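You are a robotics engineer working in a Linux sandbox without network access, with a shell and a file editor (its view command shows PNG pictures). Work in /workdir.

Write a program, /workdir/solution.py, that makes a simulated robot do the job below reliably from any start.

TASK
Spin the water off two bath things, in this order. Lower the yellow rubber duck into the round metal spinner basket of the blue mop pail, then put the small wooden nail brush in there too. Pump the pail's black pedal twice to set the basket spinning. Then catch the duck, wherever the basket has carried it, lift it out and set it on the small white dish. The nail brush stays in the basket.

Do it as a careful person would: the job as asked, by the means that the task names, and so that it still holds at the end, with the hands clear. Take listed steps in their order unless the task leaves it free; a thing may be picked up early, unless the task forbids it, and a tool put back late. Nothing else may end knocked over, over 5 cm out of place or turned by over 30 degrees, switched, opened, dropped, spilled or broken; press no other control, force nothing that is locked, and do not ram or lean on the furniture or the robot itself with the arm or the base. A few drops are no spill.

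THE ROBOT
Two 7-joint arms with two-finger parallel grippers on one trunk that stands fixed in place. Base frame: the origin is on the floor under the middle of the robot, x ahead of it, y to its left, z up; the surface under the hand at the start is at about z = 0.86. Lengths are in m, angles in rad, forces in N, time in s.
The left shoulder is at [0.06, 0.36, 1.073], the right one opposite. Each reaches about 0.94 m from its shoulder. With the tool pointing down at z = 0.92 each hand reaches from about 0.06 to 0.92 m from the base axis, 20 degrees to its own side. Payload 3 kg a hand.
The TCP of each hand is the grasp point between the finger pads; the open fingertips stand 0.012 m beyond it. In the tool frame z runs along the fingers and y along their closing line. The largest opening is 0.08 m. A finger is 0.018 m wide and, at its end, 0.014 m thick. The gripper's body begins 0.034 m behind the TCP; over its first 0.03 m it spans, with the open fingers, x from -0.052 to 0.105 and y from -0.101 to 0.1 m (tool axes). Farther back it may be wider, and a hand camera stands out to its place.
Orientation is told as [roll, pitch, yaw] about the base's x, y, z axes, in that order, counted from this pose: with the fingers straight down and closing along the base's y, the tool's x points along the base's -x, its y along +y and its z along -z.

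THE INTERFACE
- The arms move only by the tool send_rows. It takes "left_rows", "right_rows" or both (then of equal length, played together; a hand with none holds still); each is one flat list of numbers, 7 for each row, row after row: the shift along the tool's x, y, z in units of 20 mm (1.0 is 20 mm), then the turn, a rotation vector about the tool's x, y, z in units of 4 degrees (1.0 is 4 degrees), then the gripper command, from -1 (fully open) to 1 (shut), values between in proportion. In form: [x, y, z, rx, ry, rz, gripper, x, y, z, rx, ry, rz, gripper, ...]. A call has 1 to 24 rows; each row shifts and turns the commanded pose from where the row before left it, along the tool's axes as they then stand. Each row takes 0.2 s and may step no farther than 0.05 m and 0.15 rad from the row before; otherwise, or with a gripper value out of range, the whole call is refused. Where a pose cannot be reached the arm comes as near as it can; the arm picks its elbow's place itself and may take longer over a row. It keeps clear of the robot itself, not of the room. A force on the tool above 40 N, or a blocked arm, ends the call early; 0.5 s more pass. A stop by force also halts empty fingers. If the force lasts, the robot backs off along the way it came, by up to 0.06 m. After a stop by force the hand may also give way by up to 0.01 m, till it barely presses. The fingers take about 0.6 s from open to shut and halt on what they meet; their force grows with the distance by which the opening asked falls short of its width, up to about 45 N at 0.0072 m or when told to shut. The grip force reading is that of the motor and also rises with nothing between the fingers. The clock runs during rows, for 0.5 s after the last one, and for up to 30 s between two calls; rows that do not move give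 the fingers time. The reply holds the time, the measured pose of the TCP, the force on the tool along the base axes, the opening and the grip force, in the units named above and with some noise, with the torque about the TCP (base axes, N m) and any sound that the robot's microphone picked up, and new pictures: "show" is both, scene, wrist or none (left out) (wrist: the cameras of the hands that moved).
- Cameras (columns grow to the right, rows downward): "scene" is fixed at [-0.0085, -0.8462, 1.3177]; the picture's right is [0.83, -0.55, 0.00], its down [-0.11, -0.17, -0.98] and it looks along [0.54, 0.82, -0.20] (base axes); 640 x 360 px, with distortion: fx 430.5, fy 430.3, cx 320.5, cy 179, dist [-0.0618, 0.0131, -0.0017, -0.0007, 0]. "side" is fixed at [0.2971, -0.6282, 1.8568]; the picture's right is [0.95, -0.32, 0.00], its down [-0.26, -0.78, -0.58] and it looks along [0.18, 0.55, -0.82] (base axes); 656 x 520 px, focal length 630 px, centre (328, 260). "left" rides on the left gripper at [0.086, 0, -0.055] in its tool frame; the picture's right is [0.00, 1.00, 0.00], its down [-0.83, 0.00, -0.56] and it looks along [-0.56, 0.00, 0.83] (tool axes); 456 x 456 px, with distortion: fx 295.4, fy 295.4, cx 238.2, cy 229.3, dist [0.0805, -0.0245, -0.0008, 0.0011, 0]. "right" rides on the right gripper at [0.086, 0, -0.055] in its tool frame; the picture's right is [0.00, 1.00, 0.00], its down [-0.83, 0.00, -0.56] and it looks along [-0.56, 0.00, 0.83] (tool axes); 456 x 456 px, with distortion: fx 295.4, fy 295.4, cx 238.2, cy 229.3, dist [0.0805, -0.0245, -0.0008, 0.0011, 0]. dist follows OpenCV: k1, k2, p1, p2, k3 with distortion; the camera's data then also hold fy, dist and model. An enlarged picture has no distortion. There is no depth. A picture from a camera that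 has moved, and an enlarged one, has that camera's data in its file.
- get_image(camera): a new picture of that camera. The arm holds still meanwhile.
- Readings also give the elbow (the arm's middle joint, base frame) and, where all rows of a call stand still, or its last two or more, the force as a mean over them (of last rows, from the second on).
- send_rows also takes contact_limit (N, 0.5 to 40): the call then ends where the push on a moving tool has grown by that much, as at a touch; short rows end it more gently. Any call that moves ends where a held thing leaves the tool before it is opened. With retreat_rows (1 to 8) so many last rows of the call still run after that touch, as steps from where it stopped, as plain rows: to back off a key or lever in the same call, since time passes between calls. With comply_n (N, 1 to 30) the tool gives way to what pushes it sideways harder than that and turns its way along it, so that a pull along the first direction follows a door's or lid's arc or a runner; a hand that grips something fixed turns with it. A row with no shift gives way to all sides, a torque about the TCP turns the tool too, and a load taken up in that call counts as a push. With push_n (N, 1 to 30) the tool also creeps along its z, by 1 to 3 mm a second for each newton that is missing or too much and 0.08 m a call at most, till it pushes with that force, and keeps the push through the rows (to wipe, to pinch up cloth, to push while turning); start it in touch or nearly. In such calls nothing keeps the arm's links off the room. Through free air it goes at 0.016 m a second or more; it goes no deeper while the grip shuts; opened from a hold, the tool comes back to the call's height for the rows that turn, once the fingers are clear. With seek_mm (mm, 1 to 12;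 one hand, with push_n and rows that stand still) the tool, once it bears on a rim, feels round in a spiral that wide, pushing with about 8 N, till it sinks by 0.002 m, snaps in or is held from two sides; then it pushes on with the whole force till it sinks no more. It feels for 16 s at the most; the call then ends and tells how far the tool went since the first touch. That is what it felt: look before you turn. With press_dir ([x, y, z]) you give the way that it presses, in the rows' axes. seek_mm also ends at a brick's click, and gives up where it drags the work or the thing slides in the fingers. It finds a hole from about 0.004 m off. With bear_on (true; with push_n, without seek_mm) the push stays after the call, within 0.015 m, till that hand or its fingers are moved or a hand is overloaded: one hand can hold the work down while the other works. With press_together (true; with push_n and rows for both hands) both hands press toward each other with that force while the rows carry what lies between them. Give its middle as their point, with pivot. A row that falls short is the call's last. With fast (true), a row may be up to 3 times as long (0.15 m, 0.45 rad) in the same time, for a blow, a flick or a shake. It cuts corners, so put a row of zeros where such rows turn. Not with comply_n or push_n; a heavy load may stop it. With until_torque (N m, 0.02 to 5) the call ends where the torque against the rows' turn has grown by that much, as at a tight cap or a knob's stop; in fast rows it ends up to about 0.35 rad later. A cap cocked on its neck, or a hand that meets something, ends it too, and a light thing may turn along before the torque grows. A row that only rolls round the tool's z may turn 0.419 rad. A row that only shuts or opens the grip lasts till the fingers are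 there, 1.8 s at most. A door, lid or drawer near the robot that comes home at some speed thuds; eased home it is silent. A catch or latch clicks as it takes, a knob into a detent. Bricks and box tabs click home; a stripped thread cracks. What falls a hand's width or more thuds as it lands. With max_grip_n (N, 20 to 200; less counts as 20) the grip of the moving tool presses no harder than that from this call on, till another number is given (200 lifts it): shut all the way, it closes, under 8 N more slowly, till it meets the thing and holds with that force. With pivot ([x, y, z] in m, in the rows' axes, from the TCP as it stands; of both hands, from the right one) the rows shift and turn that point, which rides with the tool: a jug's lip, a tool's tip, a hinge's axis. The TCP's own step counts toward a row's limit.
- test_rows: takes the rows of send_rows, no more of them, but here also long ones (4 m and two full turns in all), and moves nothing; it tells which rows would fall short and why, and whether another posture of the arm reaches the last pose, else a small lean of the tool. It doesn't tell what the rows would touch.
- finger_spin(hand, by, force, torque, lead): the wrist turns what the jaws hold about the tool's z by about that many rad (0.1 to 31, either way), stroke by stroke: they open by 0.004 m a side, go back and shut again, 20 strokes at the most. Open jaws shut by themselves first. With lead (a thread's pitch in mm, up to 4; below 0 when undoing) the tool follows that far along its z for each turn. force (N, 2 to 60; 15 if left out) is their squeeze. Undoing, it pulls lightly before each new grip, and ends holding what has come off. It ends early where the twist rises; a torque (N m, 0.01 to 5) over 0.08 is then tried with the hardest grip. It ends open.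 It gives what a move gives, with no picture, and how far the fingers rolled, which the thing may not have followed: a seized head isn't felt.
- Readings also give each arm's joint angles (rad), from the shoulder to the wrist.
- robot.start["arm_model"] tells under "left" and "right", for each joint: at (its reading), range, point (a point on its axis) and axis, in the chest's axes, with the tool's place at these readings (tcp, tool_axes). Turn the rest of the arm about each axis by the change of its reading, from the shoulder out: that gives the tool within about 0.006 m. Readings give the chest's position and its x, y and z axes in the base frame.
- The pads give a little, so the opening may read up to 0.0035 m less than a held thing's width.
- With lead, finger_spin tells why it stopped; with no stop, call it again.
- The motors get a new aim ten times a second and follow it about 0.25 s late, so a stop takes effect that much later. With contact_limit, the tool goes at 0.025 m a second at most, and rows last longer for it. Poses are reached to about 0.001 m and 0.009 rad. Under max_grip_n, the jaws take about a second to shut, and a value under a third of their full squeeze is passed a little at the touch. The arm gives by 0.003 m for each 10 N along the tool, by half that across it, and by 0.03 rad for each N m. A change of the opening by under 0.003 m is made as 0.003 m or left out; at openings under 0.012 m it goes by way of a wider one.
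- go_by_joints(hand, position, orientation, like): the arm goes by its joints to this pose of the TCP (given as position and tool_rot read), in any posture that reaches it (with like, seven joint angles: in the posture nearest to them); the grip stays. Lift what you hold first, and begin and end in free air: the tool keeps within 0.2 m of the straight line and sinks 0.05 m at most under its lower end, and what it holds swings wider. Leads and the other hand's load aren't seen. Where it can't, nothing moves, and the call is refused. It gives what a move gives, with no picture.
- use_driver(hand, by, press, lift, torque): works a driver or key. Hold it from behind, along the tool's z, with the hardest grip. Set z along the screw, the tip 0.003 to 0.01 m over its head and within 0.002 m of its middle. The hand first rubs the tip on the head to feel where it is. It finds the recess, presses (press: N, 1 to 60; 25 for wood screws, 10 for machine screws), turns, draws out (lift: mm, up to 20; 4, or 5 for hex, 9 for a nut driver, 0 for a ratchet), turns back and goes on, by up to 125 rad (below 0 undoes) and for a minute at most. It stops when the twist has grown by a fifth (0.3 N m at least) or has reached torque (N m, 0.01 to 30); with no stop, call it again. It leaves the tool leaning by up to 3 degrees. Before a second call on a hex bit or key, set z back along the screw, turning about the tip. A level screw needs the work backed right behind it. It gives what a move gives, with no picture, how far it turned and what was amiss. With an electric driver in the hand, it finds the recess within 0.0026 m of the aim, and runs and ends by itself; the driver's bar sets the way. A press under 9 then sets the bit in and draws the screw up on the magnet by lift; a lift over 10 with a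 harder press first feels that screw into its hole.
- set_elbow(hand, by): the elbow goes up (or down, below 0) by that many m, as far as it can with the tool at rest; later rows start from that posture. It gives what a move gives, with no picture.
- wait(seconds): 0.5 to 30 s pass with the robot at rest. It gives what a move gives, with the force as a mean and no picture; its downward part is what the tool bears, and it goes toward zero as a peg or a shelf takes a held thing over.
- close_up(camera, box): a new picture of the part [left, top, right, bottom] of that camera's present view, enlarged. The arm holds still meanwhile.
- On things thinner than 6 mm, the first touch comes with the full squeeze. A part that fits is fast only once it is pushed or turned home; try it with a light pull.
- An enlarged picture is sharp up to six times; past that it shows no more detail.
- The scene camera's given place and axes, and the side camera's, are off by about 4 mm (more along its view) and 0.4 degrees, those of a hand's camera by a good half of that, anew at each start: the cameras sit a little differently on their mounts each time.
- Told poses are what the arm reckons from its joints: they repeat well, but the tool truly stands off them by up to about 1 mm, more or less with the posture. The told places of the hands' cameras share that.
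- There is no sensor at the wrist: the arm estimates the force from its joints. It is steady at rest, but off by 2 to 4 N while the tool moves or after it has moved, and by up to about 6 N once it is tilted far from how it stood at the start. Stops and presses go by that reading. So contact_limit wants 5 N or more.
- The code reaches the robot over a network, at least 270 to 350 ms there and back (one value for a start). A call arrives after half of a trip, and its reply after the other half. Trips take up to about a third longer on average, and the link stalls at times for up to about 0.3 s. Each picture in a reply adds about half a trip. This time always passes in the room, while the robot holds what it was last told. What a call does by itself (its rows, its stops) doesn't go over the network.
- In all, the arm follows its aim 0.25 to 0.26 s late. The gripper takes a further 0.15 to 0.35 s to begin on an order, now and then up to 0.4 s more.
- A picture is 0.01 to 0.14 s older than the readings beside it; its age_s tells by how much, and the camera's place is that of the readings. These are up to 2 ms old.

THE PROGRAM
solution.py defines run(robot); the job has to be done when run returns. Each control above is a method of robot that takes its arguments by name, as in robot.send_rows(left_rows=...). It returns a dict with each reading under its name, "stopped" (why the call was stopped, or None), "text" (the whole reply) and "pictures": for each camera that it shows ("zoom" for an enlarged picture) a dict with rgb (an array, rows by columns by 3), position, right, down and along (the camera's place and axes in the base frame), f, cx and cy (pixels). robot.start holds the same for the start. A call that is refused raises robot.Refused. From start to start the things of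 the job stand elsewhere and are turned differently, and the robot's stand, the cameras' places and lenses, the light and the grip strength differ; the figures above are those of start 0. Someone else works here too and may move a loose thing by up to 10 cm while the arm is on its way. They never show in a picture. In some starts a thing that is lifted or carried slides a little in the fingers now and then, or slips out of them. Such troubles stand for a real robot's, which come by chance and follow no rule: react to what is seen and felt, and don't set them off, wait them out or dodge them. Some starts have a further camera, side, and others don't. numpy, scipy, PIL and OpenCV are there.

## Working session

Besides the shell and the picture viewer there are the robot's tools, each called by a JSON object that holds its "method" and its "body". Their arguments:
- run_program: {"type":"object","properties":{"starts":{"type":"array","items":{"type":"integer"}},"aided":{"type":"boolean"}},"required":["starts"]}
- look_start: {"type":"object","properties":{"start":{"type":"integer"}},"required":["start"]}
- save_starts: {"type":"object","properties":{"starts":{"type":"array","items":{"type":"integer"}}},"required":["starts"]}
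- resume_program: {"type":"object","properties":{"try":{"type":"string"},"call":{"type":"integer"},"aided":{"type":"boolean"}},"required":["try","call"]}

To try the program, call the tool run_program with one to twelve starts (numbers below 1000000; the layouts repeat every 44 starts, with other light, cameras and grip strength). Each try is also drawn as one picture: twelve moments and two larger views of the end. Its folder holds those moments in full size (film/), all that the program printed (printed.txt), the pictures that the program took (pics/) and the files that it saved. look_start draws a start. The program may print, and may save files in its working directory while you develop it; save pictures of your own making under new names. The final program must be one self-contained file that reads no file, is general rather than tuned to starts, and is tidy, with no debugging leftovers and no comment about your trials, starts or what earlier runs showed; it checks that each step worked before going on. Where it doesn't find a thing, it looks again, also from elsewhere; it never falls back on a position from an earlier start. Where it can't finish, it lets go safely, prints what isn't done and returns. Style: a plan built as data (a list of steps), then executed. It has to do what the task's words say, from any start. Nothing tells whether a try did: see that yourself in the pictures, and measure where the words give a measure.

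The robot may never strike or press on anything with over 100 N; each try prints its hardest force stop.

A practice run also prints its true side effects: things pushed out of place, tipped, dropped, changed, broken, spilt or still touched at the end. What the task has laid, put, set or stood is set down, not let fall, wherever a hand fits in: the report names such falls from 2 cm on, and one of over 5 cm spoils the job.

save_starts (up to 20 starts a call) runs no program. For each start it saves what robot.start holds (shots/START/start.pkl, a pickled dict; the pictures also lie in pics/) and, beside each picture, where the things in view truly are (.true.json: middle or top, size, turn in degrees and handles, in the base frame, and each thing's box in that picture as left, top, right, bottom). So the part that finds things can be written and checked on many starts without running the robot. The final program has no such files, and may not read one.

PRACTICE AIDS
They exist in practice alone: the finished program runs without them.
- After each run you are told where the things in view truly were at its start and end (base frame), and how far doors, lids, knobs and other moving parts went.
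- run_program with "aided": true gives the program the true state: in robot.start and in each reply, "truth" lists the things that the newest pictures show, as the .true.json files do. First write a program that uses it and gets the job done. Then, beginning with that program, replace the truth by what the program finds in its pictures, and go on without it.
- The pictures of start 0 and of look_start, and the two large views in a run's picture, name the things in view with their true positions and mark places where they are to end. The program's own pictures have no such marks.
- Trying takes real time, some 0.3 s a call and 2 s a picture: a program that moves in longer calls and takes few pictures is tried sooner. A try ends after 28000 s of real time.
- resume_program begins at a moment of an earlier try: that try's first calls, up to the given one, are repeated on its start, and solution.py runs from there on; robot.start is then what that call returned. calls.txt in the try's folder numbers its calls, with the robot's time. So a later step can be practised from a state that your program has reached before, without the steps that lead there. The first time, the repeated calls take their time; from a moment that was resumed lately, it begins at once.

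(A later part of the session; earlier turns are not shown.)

```bash
cd /workdir && cat src/e_arm.py
```

```text
# -------------------------------------------------------------------------------- arms

FINGER = np.vstack([[0, 0.007, 0.004, 0.009], [0, 0.009, -0.009, 0.011], [0, 0.013, -0.023, 0.013],
                    *(balls([x, 0.019, -0.01], [x, 0.026, -0.029], 0.005, 3) for x in (-0.01, 0.01))])
PALM = np.vstack([balls([x, -0.093, -0.042], [x, 0.093, -0.042], 0.008, 11) for x in (-0.01, 0.01)])
HAND = np.vstack([PALM,
                  *(balls([x, -0.088, -0.06], [x, 0.088, -0.06], 0.013, 7) for x in (-0.016, 0.016)),
                  balls([0, -0.072, -0.09], [0, 0.072, -0.09], 0.028, 5),
                  balls([0.05, 0, -0.075], [0.09, 0, -0.065], 0.022, 3),
                  balls([-0.037, -0.012, -0.062], [-0.037, 0.012, -0.062], 0.018, 2),
                  balls([0, 0, -0.135], [0, 0, -0.25], 0.05, 3)])
# Balls along the forearm: distance back from the wrist, offset toward the other arm, radius.
FOREARM = np.array([[0, 0, 0.068], [0, 0.07, 0.078], [0.07, 0.085, 0.073], [0.14, 0.07, 0.08],
                    [0.2, 0.02, 0.095], [0.28, 0, 0.1], [0.36, 0, 0.105]])


class Arm:
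    """One arm: what it can reach, the room it takes, and its moves."""

    UPPER, FORE, ELBOW_OFFSET = 0.3266, 0.3928, np.radians(12.1)
    MAX_SPAN, MIN_RADIUS, MAX_TWIST = 0.705, 0.26, 2.62

    def __init__(self, robot, side):
        self.robot, self.side = robot, side
        self.sign = 1 if side == "left" else -1
        start = robot.start
        self.shoulder = start["chest position"] + np.dot(start["arm_model"][side]["point"][1], start["chest axes"])
        self.camera = Camera()
        self.read(start)
        self.opening = WIDE_OPEN

    def forearm(self, poses):
        """With the elbow up: where the wrist is, the direction back along the forearm, and the wrist's hinge."""
        along = axis(poses, 2)
        hub = origin(poses) - 0.207 * along
        wrist = hub - 0.088 * unit((hub - self.shoulder) * FLAT)
        for _ in range(2):
            span, chord = length(wrist - self.shoulder)[..., None], unit(wrist - self.shoulder)
            slope = np.arccos(np.clip((span ** 2 + self.FORE ** 2 - self.UPPER ** 2) / (2 * span * self.FORE), -1, 1))
            across = unit(np.cross(chord, UP))
            back = np.cross(across, chord) * np.sin(slope + self.ELBOW_OFFSET) - chord * np.cos(slope + self.ELBOW_OFFSET)
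            hinge = unit(np.cross(back, along))
            hinge *= np.where(dot(hinge, across) < 0, -1, 1)[..., None]
            wrist = hub - 0.088 * np.cross(hinge, along)
        return wrist, back, hinge

    def span(self, poses):
        return length(self.forearm(poses)[0] - self.shoulder)

    def twist(self, poses):
        """How far the last joint stands from the middle of its range."""
        hinge = self.forearm(poses)[2]
        return wrap(np.arctan2(dot(hinge, axis(poses, 0)), -dot(hinge, axis(poses, 1))) + self.sign * np.pi / 4)

    def strain(self, poses):
        """A cost for awkward poses; infinite for those out of reach."""
        span, twist = self.span(poses), abs(self.twist(poses))
        outward = unit((origin(poses) - self.shoulder) * FLAT)
        lean = axis(poses, 2) * FLAT
        other_lean = lean - outward * np.maximum(dot(lean, outward), 0)[..., None]
        cost = 0.6 * ramp(span, 0.67, self.MAX_SPAN) + 2 * ramp(span, 0.36, 0.25) + 0.05 * twist
        cost += length(lean) + 2 * dot(other_lean, other_lean)
        swing = self.sign * bearing(outward)
        return cost + only((span > 0.25) & (span < self.MAX_SPAN) & (twist < self.MAX_TWIST) & (length(other_lean) < 0.6)
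                           & (apart(origin(poses), self.shoulder) > self.MIN_RADIUS) & (swing > -1.2) & (swing < 1.7))

    def eased(self, poses):
        """The poses, with the fingers swung outward where the arm would else be too short."""
        hinge = np.cross(unit((origin(poses) - self.shoulder) * FLAT), UP)
        for _ in range(3):
            lean = np.clip((self.span(poses) - self.MAX_SPAN) / 0.2, 0, 0.4)
            poses = moved_to(turn(hinge, lean) @ poses, origin(poses))
        return poses

    def bulk(self, poses, openings):
        """Centres and radii of balls that cover the fingers, the hand and the forearm."""
        fingers = [placed(poses, FINGER[:, :3] * [1, side, 1]) + (side * axis(poses, 1) * openings[..., None] / 2)[..., None, :]
                   for side in (-1, 1)]
        wrist, back, hinge = (vector[..., None, :] for vector in self.forearm(poses))
        forearm = wrist + back * FOREARM[:, :1] + self.sign * hinge * FOREARM[:, 1:2]
        return (np.concatenate(fingers + [placed(poses, HAND[:, :3]), forearm], axis=-2),
                np.r_[FINGER[:, 3], FINGER[:, 3], HAND[:, 3], FOREARM[:, 2]])

    def read(self, reply):
        self.reply = reply
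        self.pose = shift(np.array(reply[self.side + "_position"]))
        self.pose[:3, :3] = Rotation.from_euler("xyz", reply[self.side + "_tool_rot"]).as_matrix() @ np.diag([-1, 1, -1])
        self.width = reply[self.side + "_grip_width"]

    @property
    def holding(self):
        return self.opening == 0 and self.width > 0.025 and self.reply[self.side + "_grip_force"] > 6

    def view(self, overview=False):
        """The hand camera's picture from the last reply."""
        picture = self.reply.get("pictures", {}).get(self.side) or self.robot.get_image(camera=self.side)["pictures"][self.side]
        return self.camera.view(picture, self.width, overview)

    def follow(self, poses, speed=0.22, rest=0, **options):
        """Plays rows through the poses, then rests for some rows; tells whether the tool got there."""
        grip, rows, waypoints = 1 - 2 * self.opening / WIDE_OPEN, [], []
        here = self.pose
        for there in poses:
            spin = Rotation.from_matrix(here[:3, :3].T @ there[:3, :3]).as_rotvec()
            step = origin(there) - origin(here)
            count = int(max(length(step) / (0.2 * speed), length(spin) / 0.14) + 0.999) or 1
            for _ in range(count):
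                rows.append([*(step @ here[:3, :3] / count / 0.02), *(spin / count / np.radians(4)), grip])
                here = shift(step / count) @ here @ turn(spin / count)
                waypoints.append(here)
        rows += [[0] * 6 + [grip]] * rest
        waypoints += [here] * rest
        for first in range(0, len(rows), 24):
            last = min(first + 24, len(rows))
            call = {key: value for key, value in options.items() if key != "show" or last == len(rows)}
            call[self.side + "_rows"] = [float(number) for row in rows[first:last] for number in row]
            self.read(self.robot.send_rows(**call))
            if self.reply["stopped"] or length(origin(self.pose) - origin(waypoints[last - 1])) > 0.025:
                return False
        return True

    def move(self, poses, **options):
        if not self.follow(poses, **options):
            raise Setback(self.reply["stopped"] or f"the {self.side} arm fell short")

    def set_fingers(self, opening, **options):
        self.opening = opening
        self.move([], rest=7 if opening == 0 else 5, **options)

    def swung(self, pose, positions):
        """The pose taken to other positions, with the last joint left as it is."""
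        angles = bearing(positions - self.shoulder) - bearing(origin(pose) - self.shoulder)
        return moved_to(turn(UP, angles) @ pose, positions)

    def route(self, start, goal):
        """Poses from the start to the goal that keep the last joint within its range."""
        def split(pose):
            hinge = np.cross(axis(pose, 2), UP)
            lean = unit(hinge) * np.arccos(np.clip(-pose[2, 2], -1, 1))
            heading = bearing(-axis(turn(-lean) @ pose, 0))
            twist = wrap(heading - bearing(origin(pose) - self.shoulder) + self.sign * np.pi / 4)
            return np.r_[origin(pose), lean, twist - self.sign * np.pi / 4]

        first, last = split(start), split(self.eased(goal))
        count = int(max(length((last - first)[:3]) / 0.04, length((last - first)[3:]) / 0.12)) + 1
        mix = np.linspace(first, last, count + 1)[1:]
        spokes = (mix[:, :3] - self.shoulder) * FLAT
        positions = mix[:, :3] + unit(spokes) * np.maximum(self.MIN_RADIUS - length(spokes), 0)[:, None]
        return self.eased(shift(positions) @ turn(mix[:, 3:6]) @ tool_pose(bearing(spokes) + mix[:, 6]))

    def travel(self, goal):
        self.move(self.route(self.pose, goal), rest=2)

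    def raise_elbow(self):
        """Gives the arm the posture that its room is reckoned for."""
        self.read(self.robot.set_elbow(hand=self.side, by=0.3))

    def park(self):
        outward = self.sign * np.pi / 4
        goal = moved_to(tool_pose(outward), (self.shoulder + 0.36 * axis(turn(UP, outward), 0)) * FLAT + UP * (TRAVEL_HEIGHT + 0.06))
        if length(origin(goal) - origin(self.pose)) > 0.01:
            self.travel(goal)
```

```bash
cd /workdir && cat src/f_planner.py
```

```text
# ---------------------------------------------------------------------------- planning

HEADINGS = around(24)
PITCHES = np.arange(-4, 7) * 0.15
ROLLS = np.arange(-3, 4) * 0.15
BERTH = 0.049   # from the middle of the basket to the duck with its tail at the wall
LEANS = tool_pose(0.0, *np.meshgrid(PITCHES, ROLLS, indexing="ij"))


@dataclass
class Choice:
    """A pose for a hand, with its cost; thing is where the thing in that hand then is."""
    cost: float = np.inf
    arm: Arm = None
    tool: np.ndarray = None
    opening: float = WIDE_OPEN
    thing: np.ndarray = None

    @property
    def held(self):
        return np.linalg.inv(self.tool) @ self.thing


def batches(costs):
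    """Indices of the finite costs, a few hundred at a time, the lowest first."""
    order = np.argsort(costs)[:np.isfinite(costs).sum()]
    return [order[first:first + 400] for first in range(0, len(order), 400)]


def cheapest(costs, extra, bound=np.inf):
    """Index and sum of the least cost plus extra cost under the bound; extra is asked as needed."""
    best = None
    for batch in batches(costs):
        batch = batch[costs[batch] < bound]
        if not len(batch):
            break
        totals = costs[batch] + extra(batch, bound - costs[batch])
        if totals.min() < bound:
            best, bound = batch[totals.argmin()], totals.min()
    return best, bound


def duck_grips(pose):
    """Tool poses, openings, costs and the duck's poses once gripped: by head or, lying, body."""
    heading, pitch, roll, depth, aside, play = combinations(
        bearing(axis(pose, 0)) + HEADINGS, PITCHES, ROLLS, [0.004, 0.007, 0.01],
        [-0.007, -0.004, 0, 0.004, 0.007], [0.028, 0.014])
    tools = tool_pose(heading, pitch, roll)
    head, body = placed(pose, np.array([HEAD_CENTRE, [-0.014, 0, 0.021]]))
    closing, approach = axis(tools, 1) @ pose[:3, :3], axis(tools, 2) @ pose[:3, :3]
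    beak = 0.006 * ramp(abs(closing[:, 0]), 0.4, 0.75)
    offsets = np.c_[aside, np.sign(closing[:, 0]) * beak / 2, -depth]
    lying = pose[2, 2] < 0.3
    by_head = (abs(closing[:, 2]) < 0.32 + 0.14 * closing[:, 1] ** 2) & (approach[:, 2] < (0.5 if lying else -0.8))
    by_body = lying & (abs(closing[:, 2]) > 0.87) & (abs(pitch) < 0.35) & (roll == 0) & (aside == 0)
    grips = np.where(by_head[:, None, None], moved_to(tools, head) @ shift(offsets),
                     moved_to(tools, body + UP * (0.017 + depth[:, None])))
    costs = only(by_head | by_body) + by_body + 8 * by_head * ramp(approach[:, 2], 0.05, 0.5)
    costs += 0.5 * closing[:, 0] ** 4 + 2 * abs(roll)
    costs += np.interp(depth, [0.004, 0.007, 0.01], [0, 0.5, 4]) + 60 * (0.028 - play)
    costs += np.interp(abs(aside), [0, 0.004, 0.007], [0, 1, 6])
    return grips, 0.0435 + beak + play, costs, np.broadcast_to(pose, grips.shape)


def brush_grips(pose):
    """The same for the brush: across its wood; jaws that come askew turn it most of the way."""
    yaw = bearing(axis(pose, 0))
    heading, pitch, roll, along = combinations(
        yaw + HEADINGS, PITCHES[abs(PITCHES) < 0.5], ROLLS[abs(ROLLS) < 0.35],
        [-0.032, -0.025, -0.013, 0, 0.013, 0.025, 0.032])
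    skew = wrap(2 * (heading - yaw)) / 2
    height = 0.006 if pose[2, 2] < -0.5 else 0.016
    points = origin(pose) + np.outer(along, axis(pose, 0)) + height * UP
    widths = (0.036 + 0.018 * abs(np.sin(skew))) / np.cos(np.minimum(abs(skew), 1))
    openings = np.minimum(widths + 0.022 + 0.02 * abs(roll), WIDE_OPEN)
    tools = moved_to(tool_pose(heading, pitch, roll), points)
    swing = turn(axis(tools, 0), roll) @ turn(UP, skew - np.clip(0.4 * skew, -0.27, 0.27))
    costs = only(abs(skew) < 0.8) + 1.5 * abs(skew) + 6 * abs(roll) + 0.5 * (abs(along) > 0.03)
    return tools, openings, costs, shift(points) @ swing @ shift(-points) @ pose


GRIPS = {"duck": duck_grips, "brush": brush_grips}
FLOORS = {"pail": BASKET_FLOOR, "dish": DISH_FLOOR}


def hanging(shape, held, floor):
    """For each pitch of the hand: its pose as low as it can take a held thing, and a cost."""
    things = LEANS @ held
    rolls, heights = np.array(shape.rests).T
    tilts = np.arccos(np.clip(things[..., 2, 1:3] @ [np.sin(rolls), np.cos(rolls)], -1, 1))
    rest, tilt = tilts.argmin(axis=-1), tilts.min(axis=-1)
    levels = floor - (things[..., 2, :3] @ shape.hull.T).min(axis=-1) - things[..., 2, 3]
    if floor == BASKET_FLOOR:
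        palm = (LEANS[..., 2, :3] @ PALM[:, :3].T - PALM[:, 3]).min(axis=-1)
        levels = np.maximum(levels, BASKET_RIM + 0.003 - palm)
    resting = floor + heights + shape.middle[2] * np.cos(rolls)
    fall = levels + shape.centre(things)[..., 2] - resting[rest]
    costs = only(tilt < shape.tilt)
    if shape is DUCK:
        # A duck that has toppled is stood up on the counter: let go well aslant, it rocks upright.
        if floor == COUNTER:
            costs = np.minimum(costs, 3 + only(tilt < 0.85))
        costs += 3 * tilt + 20 * (rest > 0)
    costs += only(fall < 0.04) + 40 * fall + 5 * ramp(fall, 0.016, 0.04)
    best = np.arange(len(PITCHES)), (costs + abs(ROLLS)).argmin(axis=1)
    return shift(np.outer(levels[best], UP)) @ LEANS[best], costs[best]


def pedal_tools(pedal, tools, angle):
    """The tools moved so that the shut fingertips are on the tread, that far down."""
    tread = pedal @ shift(PEDAL_PIVOT) @ turn(LEFT, angle - PEDAL_SLOPE) @ shift(PEDAL_TREAD)
    edge = 0.012 * abs(dot(axis(tools, 1), axis(tread, 2)))[..., None] * axis(tread, 2)
    return moved_to(tools, origin(tread) + edge - 0.012 * axis(tools, 2))


class Planner:
    """Chooses poses for the hands."""

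    def __init__(self, scene, arms):
        self.scene, self.arms = scene, arms
        self.mishaps = []   # tool poses that were aimed for when the hand met something
        self.relays = []    # thing and place, for each time that a thing was set aside on its way

    def above(self, poses, height):
        """The poses raised along their way of approach, which slants away from the pail's wall."""
        spokes = (origin(poses) - self.scene.spot("pail")) * FLAT
        slant = np.interp(length(spokes), [0.05, 0.11, 0.14, 0.3, 0.4], [-2.5, -1, 0.7, 0.3, 0])
        return shift((UP + spokes * slant[..., None]) * np.asarray(height)[..., None]) @ poses

    def overhead(self, pose):
        return self.above(pose, TRAVEL_HEIGHT - origin(pose)[2])

    def column(self, arm, pose, first, last):
        """Poses along the way of approach to a pose, from one height above it to another."""
        heights = np.linspace(first, last, int(abs(first - last) / 0.035) + 2)
        return arm.eased(self.above(pose, heights[1:]))

    def ascent(self, arm, pose):
        return self.column(arm, pose, 0, TRAVEL_HEIGHT - origin(pose)[2])

    def tightness(self, centres, radii, name):
        """A cost for balls that come close to anything but the named thing; infinite where they touch."""
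        def cost(gaps, least, ample, leeway=0.0):
            """The leeway is a last resort; the hand then has to feel whether it fits."""
            gap = (gaps - radii).min(axis=1)
            return only(gap > least - leeway) + 10 * (gap < least) + (np.maximum(ample - gap, 0) / ample) ** 2

        spoke, height = apart(centres, self.scene.spot("pail")), centres[..., 2]
        share = ramp(height, COUNTER, PAIL_RIM - 0.0035)
        wall = np.hypot(spoke - np.interp(share, [0, 1], [PAIL_FOOT, PAIL_RADIUS]) + 0.0035,
                        np.maximum(height - PAIL_RIM + 0.0035, 0)) - 0.0035
        inside, over = BASKET_RADIUS - spoke, height - BASKET_RIM
        basket = np.where(spoke < PAIL_FOOT, np.hypot(np.maximum(inside, 0), np.maximum(over, 0)), 1.0)
        total = 3 * cost(wall, 0.002, 0.02, 0.003) + cost(basket, 0.001, 0.008, 0.004)
        total += 3 * cost(self.scene.counter.room(centres), 0.004, 0.03)
        # Thin things can escape the map, and the back of the counter is where things stand.
        far_back = ramp(self.scene.counter.depth(centres) + radii, 0.3, 0.38)
        total += 2 * (far_back * (height - radii < PAIL_RIM)).max(axis=1)
        for other in self.scene.poses.keys() - {"pail", "dish", name}:
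            body = SHAPES[other].body
            gaps = cdist(placed(self.scene.poses[other], body[:, :3]), centres.reshape(-1, 3)) - body[:, 3:]
            total += 2 * cost(gaps.min(axis=0).reshape(height.shape), -0.005, 0.015)
        return total

    def crowding(self, arm, tools, openings, name=None, held=None, limits=np.inf):
        """The tightness for the arm and its load on the way down to these poses, up to the limits."""
        costs, openings = np.zeros(len(tools)), np.broadcast_to(openings, len(tools))
        for height in (0, 0.02, 0.04, 0.06, 0.1, 0.15):
            some = costs < limits
            if not some.any():
                break
            poses = arm.eased(self.above(tools[some], height))
            centres, radii = arm.bulk(poses, openings[some])
            lowest = (centres[..., 2] - radii).min(axis=1) - COUNTER
            total = self.tightness(centres, radii, name) + only(lowest > 0.008) + ramp(lowest, 0.02, 0)
            if held is not None:
                body = SHAPES[name].body
                total += self.tightness(placed(poses @ held, body[:, :3]), body[:, 3], name)
            costs[some] = np.maximum(costs[some], total)
        for pose in self.mishaps:
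            costs += 3 * ramp(length(origin(tools) - origin(pose)), 0.06, 0.02) * ramp(dot(axis(tools, 0), axis(pose, 0)), 0.6, 1)
        return costs

    def hazard(self, shape, things):
        """A cost for where a thing would roll to if it fell from these poses."""
        counter, falls = self.scene.counter, origin(things)[:, 2:] - COUNTER
        ends = (shape.centre(things) + falls * (things[:, :3, :3] @ shape.bounce)) * FLAT
        costs = ramp(counter.depth(ends), 0.16, 0.02) + 0.5 * ramp(apart(ends, self.scene.spot("pail")), 0.2, 0.14)
        return costs + 0.7 * ramp(counter.room(ends + UP * (COUNTER + 0.03)), 0.15, 0.02)

    def low_way(self, arm, start, name, held, limit):
        """A way close over the counter to where a load best changes height, if there is room.

        That is close beside the pail, with the load so turned that a fall would do no harm.
        """
        counter, pail = self.scene.counter, self.scene.spot("pail")
        along = np.cross(UP, counter.inward)
        along *= np.sign((origin(start) - pail) @ along)
        angle, aside, depth = combinations(HEADINGS, [0.2, 0.22, 0.245, 0.27, 0.31], [0.12, 0.145, 0.17])
        spots = pail + np.outer(aside, along) + np.outer(depth - counter.depth(pail), counter.inward)
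        ends = moved_to(turn(UP, angle) @ start, spots * FLAT + UP * origin(start)[2])
        ends = np.vstack([arm.eased(ends), start[None]])
        costs = 3 * apart(origin(ends), pail) + 0.08 * abs(arm.twist(ends) - arm.twist(start)) + 0.2 * arm.strain(ends)
        for height in (0.0, 0.1, 0.2):
            tools = arm.eased(self.above(ends, height))
            costs += 0.7 * self.hazard(SHAPES[name], tools @ held) + only(abs(arm.twist(tools)) < arm.MAX_TWIST)
        costs += only(self.crowding(arm, ends, arm.width, name, held, limit) < limit)
        for index in np.argsort(costs)[:min(np.isfinite(costs).sum(), 60)]:
            way = arm.route(start, ends[index])
            if self.crowding(arm, way, arm.width, name, held).max() < limit:
                return [start, *way]
        return []

    def haul(self, arm, goal, name, held):
        """The legs of a way that brings a load to above the goal, high only to pass the pail's rim."""
        def in_pail(pose):
            return self.scene.in_pail(origin(pose))

        def on_counter(pose):
            return origin(pose)[2] < BASKET_FLOOR + 0.02 and not in_pail(pose)

        low_goal, outset, finish = self.above(goal, LOW_CARRY), [], []
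        if on_counter(arm.pose):
            start = self.above(arm.pose, COUNTER + LOW_CARRY - placed(arm.pose @ held, SHAPES[name].hull)[:, 2].min())
            limit = 0.4 + min(self.crowding(arm, start[None], arm.width, name, held)[0], 1.1)
            direct = [start, *arm.route(start, low_goal)]
            if on_counter(goal) and self.crowding(arm, np.array(direct), arm.width, name, held).max() < limit:
                return [direct]
            outset = self.low_way(arm, start, name, held, limit)
        if on_counter(goal):
            limit = 0.4 + min(self.crowding(arm, low_goal[None], arm.width, name, held)[0], 1.1)
            finish = self.low_way(arm, low_goal, name, held, limit)[::-1]
        up = self.ascent(arm, outset[-1] if outset else arm.pose)
        down = [*self.ascent(arm, finish[0])[::-1], finish[0]] if finish else [self.overhead(goal)]
        # The hand does its turning over the basket, which would catch the load.
        outer, inner = sorted((up[-1], down[0]), key=in_pail)
        via = arm.swung(outer, origin(inner)) if in_pail(inner) != in_pail(outer) else up[-1]
        aloft = [*up, up[-1], *arm.route(up[-1], via), *arm.route(via, down[0]), *arm.eased(np.array(down))]
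        return [leg for leg in (outset, aloft, finish[1:]) if leg]

    def outlook(self, target, arms, earlier):
        """From where to look at the target: steeply, unhindered, and otherwise than the earlier poses."""
        heading, slant = combinations(HEADINGS, [0.12, 0.27, 0.42, 0.6, 0.8])
        tools = tool_pose(heading, CAMERA_SLANT - 0.2 - slant)
        eyes = placed(tools, CAMERA_PLACE[None])[:, 0]
        back = np.tan(slant) * (TRAVEL_HEIGHT + eyes[:, 2] - target[2])
        tools = moved_to(tools, (target - eyes - back[:, None] * axis(turn(UP, heading), 0)) * FLAT + UP * TRAVEL_HEIGHT)
        eyes += origin(tools)
        depth = self.scene.counter.depth
        costs = 1.5 * abs(slant - 0.27) + only((depth(origin(tools) - 0.25 * axis(tools, 2)) < 0.29) & (depth(eyes) < 0.4))
        costs += 3 * self.scene.behind_pail(eyes[:, None], target + ring(0.06, 0.0, 12)).mean(axis=1)
        for pose in earlier:
            costs += ramp(abs(wrap(heading - bearing(-axis(pose, 0)))), 1.6, 0)
        choices = []
        for rank, arm in enumerate(arms):
            totals = costs + 0.2 * arm.strain(tools) + 0.12 * abs(arm.twist(tools) - arm.twist(arm.pose)) + 1.3 * rank
            choices.append(Choice(totals.min(), arm, tools[totals.argmin()]))
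        return min(choices, key=lambda choice: choice.cost)

    def spots(self, name, source, onward):
        """Where a thing from the source can wait on the counter for an arm, each place with a cost."""
        counter, pail = self.scene.counter, self.scene.spot("pail")
        spots, along = counter.free_spots(), np.cross(UP, counter.inward)
        spots = spots[apart(spots, onward.shoulder) < 0.85]
        for other in self.scene.poses.keys() - {name}:
            spots = spots[apart(spots, self.scene.spot(other)) > SHAPES[other].radius + 0.06]
        across_pail = ((spots - pail) @ along) * ((source - pail) @ along) < 0
        costs = 2 * ramp(apart(spots, onward.shoulder), 0.7, 0.9) + apart(spots, source)
        costs += 2 * ramp(apart(spots, pail), 0.29, 0.19)
        costs += 2 * ramp(apart(spots, self.scene.spot("pedal")), 0.2, 0.12)
        costs += ramp(counter.depth(spots), 0.13, 0.05)
        costs += ramp(counter.room(spots + 0.1 * UP), 0.15, 0.05)
        return spots, costs + 1.5 * (across_pail & ~self.scene.in_pail(source))

    @cached_property
    def hindrance(self):
        """For twelve places of the duck in the basket, what it adds to the cost for the brush."""
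        middle = shift(self.scene.spot("pail") * FLAT + UP * BASKET_FLOOR)
        pitch, along = combinations([-0.3, 0.3], [-0.025, 0.025])
        tools = middle @ moved_to(tool_pose(0.0, pitch), np.outer(along, AHEAD) + 0.016 * UP)
        grips = [Choice(0.0, arm, tool, thing=middle) for arm in self.arms for tool in tools]
        costs = np.full(12, 8.0)
        for index, duck in enumerate(middle @ turn(UP, around(12) + np.pi) @ shift(-BERTH * AHEAD)):
            with self.scene.supposing("duck", duck):
                for grip in grips:
                    setting = self.setting(grip, "brush", 0.054, "pail", bound=costs[index])
                    costs[index] = min(costs[index], setting.cost)
        return costs - costs.min()

    def setting(self, grip, name, opening, place, onward=None, bound=np.inf):
        """How a gripped thing is best set in its place, or on the counter for an onward arm."""
        arm, held = grip.arm, grip.held
        shape, goal = SHAPES[name], self.scene.spot(place)
        floor = COUNTER if onward else FLOORS[place]
        hands, pitch_costs = hanging(shape, held, floor)
        if onward:
            spots, spot_costs = self.spots(name, origin(grip.thing), onward)
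        elif place == "pail":
            along, across = combinations(np.arange(-4, 8) * 0.0085, np.arange(-2, 3) * 0.011)
            spots, spot_costs = np.c_[along, across, 0 * along], 0 * along
        else:
            spots, spot_costs = goal[None], np.zeros(1)
        heading, pitch, spot = combinations(HEADINGS, np.flatnonzero(pitch_costs < bound), np.arange(len(spots)))
        if not len(heading):
            return Choice()
        tools = turn(UP, heading) @ hands[pitch]
        if floor == BASKET_FLOOR:
            tools = shift(goal * FLAT + placed(turn(UP, heading), spots[spot][:, None])[:, 0]) @ tools
        else:
            tools = shift((spots[spot] - shape.centre(tools @ held)) * FLAT) @ tools
        things = tools @ held
        centres = shape.centre(things)
        costs = pitch_costs[pitch] + spot_costs[spot] + arm.strain(tools)
        costs += 0.1 * abs(arm.twist(tools) - arm.twist(grip.tool))
        if floor == BASKET_FLOOR and shape is DUCK:
            # Tail to the wall: the spin then leaves its head near the middle, and the brush has room.
            askew = abs(wrap(bearing(goal - centres) - bearing(axis(things, 0))))
            costs += 200 * abs(apart(centres, goal) - BERTH) + askew + 6 * ramp(askew, 0.2, 0.9)
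            costs += np.interp(bearing(centres - goal), around(12), self.hindrance, period=2 * np.pi)
        elif shape is DUCK:
            costs += 0.5 * self.hazard(shape, shift(LOW_CARRY * UP) @ things)
            # One that still lies is best stood up next if its head is toward the robot.
            costs += 2 * (things[:, 2, 2] < 0.3) * (1 + axis(things, 2) @ self.scene.counter.inward)
        elif onward:
            costs += 1 - abs(dot(axis(things, 0), unit((centres - onward.shoulder) * FLAT)))
        best, cost = cheapest(costs, lambda some, limits: self.crowding(arm, tools[some], opening, name, held, limits), bound)
        return Choice() if best is None else Choice(cost, arm, tools[best], opening, things[best])

    def grips(self, name):
        """Safe grips on a thing as it lies; awkward ones only if there are too few others."""
        shape, pail = SHAPES[name], self.scene.spot("pail")
        tools, openings, costs, things = GRIPS[name](self.scene.poses[name])
        if not self.scene.in_pail(self.scene.spot(name)):
            swung = apart(placed(things, shape.body[:, :3]), pail) - shape.body[:, 3]
            costs = costs + 2 * ramp(swung.min(axis=1), PAIL_FOOT + 0.006, PAIL_FOOT - 0.01)
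        for arm in self.arms:
            totals, good = costs + arm.strain(tools), 0
            for batch in batches(totals):
                crowding = self.crowding(arm, tools[batch], openings[batch], name)
                for index, total in zip(batch, totals[batch] + crowding):
                    if total < np.inf:
                        yield Choice(total, arm, tools[index], openings[index], things[index])
                good += np.sum(crowding < 1.5)
                if good > 300:
                    break

    def transfer(self, name, place, onward=None, bound=np.inf):
        """The grip and the setting that together cost least, and that cost."""
        floor = COUNTER if onward else FLOORS[place]
        ranked = [(grip.cost + hanging(SHAPES[name], grip.held, floor)[1].min(), grip) for grip in self.grips(name)]
        best, tried, budget = (bound, None, None), set(), 60
        for least, grip in sorted(ranked, key=lambda entry: entry[0]):
            if least + 0.5 >= best[0] or budget <= 0:
                break
            hold = (grip.arm.side, *np.round(grip.held, 3).flat)
            if hold not in tried:
                tried.add(hold)
                setting = self.setting(grip, name, 0.054, place, onward, best[0] - grip.cost - 0.1)
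                if setting.arm:
                    best = (grip.cost + setting.cost, grip, setting)
                budget -= 2 if best[1] else 0.2
        return best

    def next_move(self, name, place):
        """A grip for taking a thing to its place, and the onward arm if it is first set aside."""
        least, grip, _ = self.transfer(name, place)
        move, bother = (grip, None), 1.5 + 5 * self.relays.count((name, place))
        for onward in sorted(self.arms, key=lambda arm: apart(arm.shoulder, self.scene.spot(place))):
            if least < bother + 2:
                break
            first, grip, setting = self.transfer(name, place, onward, bound=least - bother - 1)
            if grip:
                with self.scene.supposing(name, SHAPES[name].settled(setting.thing, COUNTER)):
                    second, second_grip, _ = self.transfer(name, place, bound=least - bother - first)
                if second_grip or not move[0]:
                    least, move = first + bother + second, (grip, onward)
        if not move[0]:
            raise Setback(f"no safe grip on the {name} was found")
        return move

    def pedal_press(self):
        """The arm and the hand's turn for pressing the pedal, with the fingertips on its tread."""
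        pedal = self.scene.poses["pedal"]
        askew, pitch, roll = combinations(np.arange(-3, 4) * 0.3, [-0.45, -0.3, -0.15], ROLLS[1:-1])
        tools = tool_pose(bearing(-axis(pedal, 0)) + askew, pitch, roll)
        top, bottom = (pedal_tools(pedal, tools, angle) for angle in (0.0, PEDAL_TRAVEL))
        choices = []
        for arm in self.arms:
            costs = 4 * abs(pitch + 0.3) + askew ** 2 + 3 * abs(roll)
            for poses in (top, bottom):
                costs += arm.strain(poses) + self.crowding(arm, poses, 0.0, "pedal")
            choices.append(Choice(costs.min(), arm, top[costs.argmin()], 0.0))
        best = min(choices, key=lambda choice: choice.cost)
        if best.cost == np.inf:
            raise Setback("no safe way to the pedal was found")
        return best
```

```bash
cd /workdir && cat src/g_job.py
```

```text
# --------------------------------------------------------------------------------- job

class Job:
    """The robot at work: its checks and actions."""

    GRIP_FORCE = {"duck": 20, "brush": 25}
    HOVER = 0.07

    def __init__(self, robot):
        self.arms = [Arm(robot, side) for side in ("left", "right")]
        self.scene = Scene()
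        self.planner = Planner(self.scene, self.arms)
        self.arm = None             # the arm at work; the other one is parked
        self.load = None            # the name of what it holds
        self.held = None            # the pose of that in the tool's frame
        self.onward = None          # the arm for which that is set aside on the counter, if any
        self.strokes = 0
        self.before_spin = None     # where the things lay in the pail
        self.outlooks = []          # target and tool pose of each look
        self.fresh = []             # target and view of each look since things last changed
        self.start_views = [arm.view(overview=True) for arm in self.arms]
        for view in self.start_views:
            self.scene.counter.carve(view)
        self.start_views += [Camera().view(picture, overview=True)
                             for name, picture in robot.start["pictures"].items() if name in ("scene", "side")]

    # Moving.

    def use(self, arm):
        for other in self.arms:
            if other is not arm:
                other.park()
        self.arm = arm

    def follow_load(self):
        """Keeps the scene up to date with what the hand holds, and notices when that is lost."""
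        if self.load:
            self.scene.poses[self.load] = self.arm.pose @ self.held
            if not self.arm.holding:
                raise Setback(f"the {self.load} slipped out of the fingers")

    def lower(self, pose, height, force=8, slack=0.006, **options):
        """Feels its way down to a height above the pose; a touch before that is a setback, but for some slack."""
        self.fresh = []
        start = origin(self.arm.pose)[2] - origin(pose)[2]
        way = self.planner.column(self.arm, pose, max(start, height), height)
        self.arm.follow(way, rest=1, contact_limit=force, **options)
        self.follow_load()
        if origin(self.arm.pose)[2] - origin(pose)[2] > height + slack:
            self.planner.mishaps.append(pose)
            raise Setback("the hand met something on its way down")

    def rise(self):
        if origin(self.arm.pose)[2] < TRAVEL_HEIGHT - 0.015:
            self.arm.move(self.planner.ascent(self.arm, self.arm.pose))
            self.follow_load()

    def recover(self):
        """After a setback: lets go unless a thing is safely held, and takes the hand up."""
        self.fresh = []
        if self.arm is None:
            return
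        if self.load and not self.arm.holding:
            self.scene.poses[self.load] = self.arm.pose @ self.held
            self.load = None
        if not self.load and 0.01 < self.arm.width and self.arm.opening == 0:
            self.arm.set_fingers(0.07)
        self.rise()

    # Looking.

    def look(self, target, arm=None):
        """Takes a view of the target from a new direction, if a hand gets near it."""
        arms = [arm] if arm else [self.arm] if self.load else sorted(self.arms, key=lambda each: each is not self.arm)
        choice = self.planner.outlook(target, arms, [pose for aim, pose in self.outlooks[-3:] if apart(aim, target) < 0.1])
        if choice.cost == np.inf:
            return
        self.use(choice.arm)
        self.outlooks.append((target, choice.tool))
        self.arm.opening = 0.0 if self.load else WIDE_OPEN
        self.arm.follow(self.arm.route(self.arm.pose, choice.tool), rest=2, show="wrist")
        self.follow_load()
        view = self.arm.view(overview=target[2] < BASKET_FLOOR)
        if target[2] < BASKET_FLOOR:
            self.scene.counter.carve(view)
        self.fresh.append((target, view))

    def sights(self, target, count):
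        """At least so many fresh views of the target, or none."""
        for _ in range(count + 1):
            views = [view for aim, view in self.fresh if length(aim - target) < 0.09][-3:]
            if len(views) >= count:
                return views
            self.look(target)
        return []

    def aim(self, name, point):
        """What to look at for a thing that may be at the point: all of the basket, if it is in there."""
        if name == "pail" or (name in GRIPS and self.scene.in_pail(point)):
            return (point if name == "pail" else self.scene.spot("pail")) * FLAT + UP * BASKET_FLOOR
        return point * FLAT + UP * (COUNTER + 0.02)

    def places_for(self, name):
        """Where to look for a thing, the likeliest place first."""
        centre = self.scene.spot("pail") if self.known("pail") else 0.4 * AHEAD
        if self.known(name):
            near = self.scene.spot(name)
        else:
            guess = self.scene.search(name, self.start_views, centre, 0.9)
            near = SHAPES[name].centre(guess.pose) if guess.likely else centre
        places = sorted(self.scene.counter.lookouts(centre), key=lambda place: apart(place, near))
        return [near, near] + ([centre] if name in GRIPS else []) + places

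    def stays(self, name, views):
        """Whether the views show a thing where it was last seen."""
        fit = self.scene.track(name, views)
        return fit.likely and apart(origin(fit.pose), origin(self.scene.poses[name])) < 0.01

    def find(self, name):
        """Looks for a thing until views from two sides agree on it; gives those views."""
        # What wasn't seen before has to show clearly, unless it does so nowhere.
        bars = [Fit.SURE] if self.known(name) else [Fit.CLEAR, Fit.SURE]
        for bar, place in product(bars, self.places_for(name)):
            views = self.sights(self.aim(name, place), 1)
            if name in GRIPS and self.scene.in_pail(place):
                views = self.find("pail")
            guess = self.scene.search(name, views, place, 0.25) if views else Fit()
            if guess.likely:
                spot = SHAPES[name].centre(guess.pose)
                views = self.sights(self.aim(name, spot), 2)
                fit = self.scene.examine(SHAPES[name], views, spot)
                # Reflections in the basket blur the outlines of what lies there.
                if fit.score > bar * (0.7 if name in GRIPS and self.scene.in_pail(spot) else 1):
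                    self.scene.note(name, fit.pose)
                    return views
            self.fresh = []
        raise Failure(f"the {name} was not found")

    def get_ready(self, arm):
        """Takes an arm into use; its camera has to have compared a few views of the counter."""
        self.use(arm)
        places = self.scene.counter.lookouts(self.scene.spot("pail"))
        target = min(places[~self.scene.in_pail(places)], key=lambda place: abs(apart(place, arm.shoulder) - 0.55))
        for _ in range(3):
            if len(arm.camera.matches) < 3:
                self.look(target, arm)

    # Carrying things.

    def approach(self, name, pose, heights):
        """Goes down toward a pose; at each height a look has to show the thing in its place."""
        self.arm.travel(self.planner.overhead(pose))
        self.arm.raise_elbow()
        for height in heights:
            self.lower(pose, height, show="wrist")
            if not self.stays(name, [self.arm.view()]):
                raise Setback(f"the {name} is no longer where it was")

    def see_load(self, view):
        fit = self.scene.track_in_hand(self.load, self.arm.pose, view)
        if fit.likely:
            self.held = np.linalg.inv(self.arm.pose) @ fit.pose
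            self.follow_load()

    def pick(self, name, grip):
        self.get_ready(grip.arm)
        self.arm.opening = grip.opening
        if self.scene.in_pail(self.scene.spot(name)):
            # Down there the hand's own shadow leaves too little to see.
            self.approach(name, grip.tool, [self.HOVER])
            self.lower(grip.tool, 0.0)
        else:
            self.approach(name, grip.tool, [self.HOVER, 0.0])
        self.arm.set_fingers(0.0, max_grip_n=self.GRIP_FORCE[name])
        if not self.arm.holding or self.arm.width > 0.056:
            raise Setback(f"the fingers didn't close well on the {name}")
        self.load, self.held = name, np.linalg.inv(grip.tool) @ grip.thing
        self.arm.move([self.planner.above(grip.tool, 0.025)], speed=0.025, rest=1, show="wrist")
        self.follow_load()
        self.see_load(self.arm.view())

    def choose_setting(self, place):
        opening = min(self.arm.width + 0.016, WIDE_OPEN)
        grip = Choice(0.0, self.arm, self.arm.pose, thing=self.arm.pose @ self.held)
        for onward in (self.onward, self.arm):
            setting = self.planner.setting(grip, self.load, opening, place, onward)
            if setting.arm:
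                self.onward = onward
                return setting
        raise Setback(f"no safe way to set the {self.load} down was found")

    def check_place(self, place, view):
        if not self.onward and not self.stays(place, [view]):
            self.recover()
            self.find(place)
            raise Setback(f"the {place} was not where it was expected")

    def haul(self, goal, show="none"):
        *first_legs, last_leg = self.planner.haul(self.arm, goal, self.load, self.held)
        for leg in first_legs:
            self.arm.move(leg)
            self.follow_load()
        self.arm.move(last_leg, rest=1, show=show)
        self.follow_load()

    def set_down(self, place):
        self.haul(self.choose_setting(place).tool, show="wrist")
        view = self.arm.view()
        self.see_load(view)
        self.check_place(place, view)
        setting = self.choose_setting(place)
        self.haul(setting.tool)
        self.arm.raise_elbow()
        self.lower(setting.tool, 0.02, show="wrist")
        if place == "dish":
            self.check_place(place, self.arm.view())
        self.lower(setting.tool, -0.001, force=5, slack=0.012)
        self.arm.set_fingers(setting.opening)
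        if self.onward:
            self.planner.relays.append((self.load, place))
        self.load = None
        self.arm.move([self.planner.above(self.arm.pose, 0.04)], speed=0.05)
        self.rise()

    def carry(self, name, place):
        if not self.load:
            grip, self.onward = self.planner.next_move(name, place)
            self.pick(name, grip)
        self.set_down(place)

    def lies(self, name, place):
        """Whether the thing is seen to lie in the pail's basket, or to stand on the dish."""
        if self.load:
            return False
        views = self.find(name)
        if place == "pail":
            return self.scene.in_pail(self.scene.spot(name))
        # A dish that the thing hides is taken to be where it was seen just before.
        fit = self.scene.search(place, views, self.scene.spot(name), 0.13)
        if fit.sure:
            self.scene.note(place, fit.pose)
        upright = self.scene.poses[name][2, 2] > 0.7
        return upright and apart(self.scene.spot(name), self.scene.spot(place)) < 0.014

    # Pumping.

    def find_pedal(self):
        """Looks round the pail for its pedal, then at the pedal itself."""
        views = self.find("pail")
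        for side in np.cross(UP, self.scene.counter.inward) * [[-1], [1]]:
            guess = self.scene.search_pedal(views + self.start_views)
            target = PEDAL.centre(guess.pose) if guess.likely else self.scene.spot("pail") + 0.22 * side + 0.1 * UP
            views = self.sights(target, 2)
            fit = self.scene.search_pedal(views)
            if fit.sure:
                self.find("pail")
                self.scene.note("pedal", fit.pose)
                return
        raise Setback("the pedal was not found")

    def contents(self):
        """Points of the duck and the brush, as they are now seen to lie in the pail."""
        for name in GRIPS:
            self.find(name)
        points = [placed(self.scene.poses["duck"], DUCK.body[:, :3]), self.scene.spot("brush")]
        return np.vstack(points) - self.scene.spot("pail")

    def pump(self, count):
        if self.before_spin is None:
            self.before_spin = self.contents()
        self.find_pedal()
        press = self.planner.pedal_press()
        self.get_ready(press.arm)
        self.arm.opening = 0.0
        self.approach("pedal", press.tool, [self.HOVER])
        self.lower(press.tool, 0.01)

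        def arc(*shares):
            return [pedal_tools(self.scene.poses["pedal"], press.tool, share * PEDAL_TRAVEL) for share in shares]

        while self.strokes < count:
            self.arm.follow(arc(0.0, 0.3, 0.6, 0.9, 1.1), speed=0.2)
            if origin(self.arm.pose)[2] > origin(arc(0.9)[0])[2] and not self.arm.reply["stopped"]:
                self.arm.follow(arc(1.0), contact_limit=8)
            pressed = origin(self.arm.pose)[2] < origin(arc(0.8)[0])[2]
            self.strokes += pressed
            self.arm.move(arc(0.6, 0.3, 0.0, -0.35), speed=0.2)
            if not pressed:
                raise Setback("the pedal didn't go all the way down")
        self.rise()

    def await_rest(self):
        """Watches until two pictures in a row show the duck in one place; tells if it moved."""
        self.look(self.aim("pail", self.scene.spot("pail")))
        before = 0
        for count in range(30):
            self.arm.move([], rest=5, show="wrist")
            now = cv2.blur(np.nan_to_num(self.arm.view().maps["yellow"]), (7, 7))
            if abs(now - before).sum() < 0.12 * now.sum():
                self.fresh = []
                return count > 1
            before = now
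        raise Failure("the basket didn't come to rest")

    def spun(self, count):
        """Whether all strokes are made and the basket has carried its load round and stopped."""
        if self.strokes < count:
            return False
        seen_turning = self.await_rest()
        if apart(self.contents(), self.before_spin).max() > 0.004 or seen_turning:
            return True
        self.strokes = 0
        raise Setback("the strokes didn't turn the basket")

    # Beginning and end.

    def known(self, *names):
        return all(name in self.scene.poses for name in names)

    def survey(self, *names):
        self.find_pedal()
        for name in names:
            if not self.known(name):
                self.find(name)

    def hands_clear(self):
        return self.arm is None

    def withdraw(self):
        self.use(None)

    def give_up(self):
        """Sets down what is held, on the counter if it can, and takes the hands away."""
        self.recover()
        if self.load:
            self.onward = self.arm
            self.set_down("pail")
        self.withdraw()


@dataclass
class Step:
    """A part of the job: the action is repeated until the check holds."""
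    what: str
    check: Callable
    action: Callable
    arguments: tuple = ()


PLAN = [
    Step("find the things", Job.known, Job.survey, ("pail", "pedal", "brush", "dish")),
    Step("lower the duck into the basket", Job.lies, Job.carry, ("duck", "pail")),
    Step("put the brush into the basket", Job.lies, Job.carry, ("brush", "pail")),
    Step("pump the pedal twice and let the basket spin", Job.spun, Job.pump, (2,)),
    Step("set the duck on the dish", Job.lies, Job.carry, ("duck", "dish")),
    Step("leave the brush in the basket", Job.lies, Job.carry, ("brush", "pail")),
    Step("take the hands away", Job.hands_clear, Job.withdraw),
]
ATTEMPTS = 12


def perform(job, step):
    troubled = False
    for _ in range(ATTEMPTS):
        try:
            if troubled:
                job.recover()
            troubled = False
            if step.check(job, *step.arguments):
                return
            step.action(job, *step.arguments)
        except Setback as setback:
            print(f"{step.what}: {setback}; trying again")
            troubled = True
    raise Failure("too many attempts went wrong")


def run(robot):
    job = Job(robot)
    for index, step in enumerate(PLAN):
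        try:
            perform(job, step)
            print(f"done: {step.what}")
        except (Failure, robot.Refused) as failure:
            print(f"stopped: {failure}")
            for left in PLAN[index:-1]:
                print(f"not done: {left.what}")
            try:
                job.give_up()
            except (Setback, Failure, robot.Refused) as trouble:
                print(f"not done: {PLAN[-1].what} ({trouble})")
            return
```

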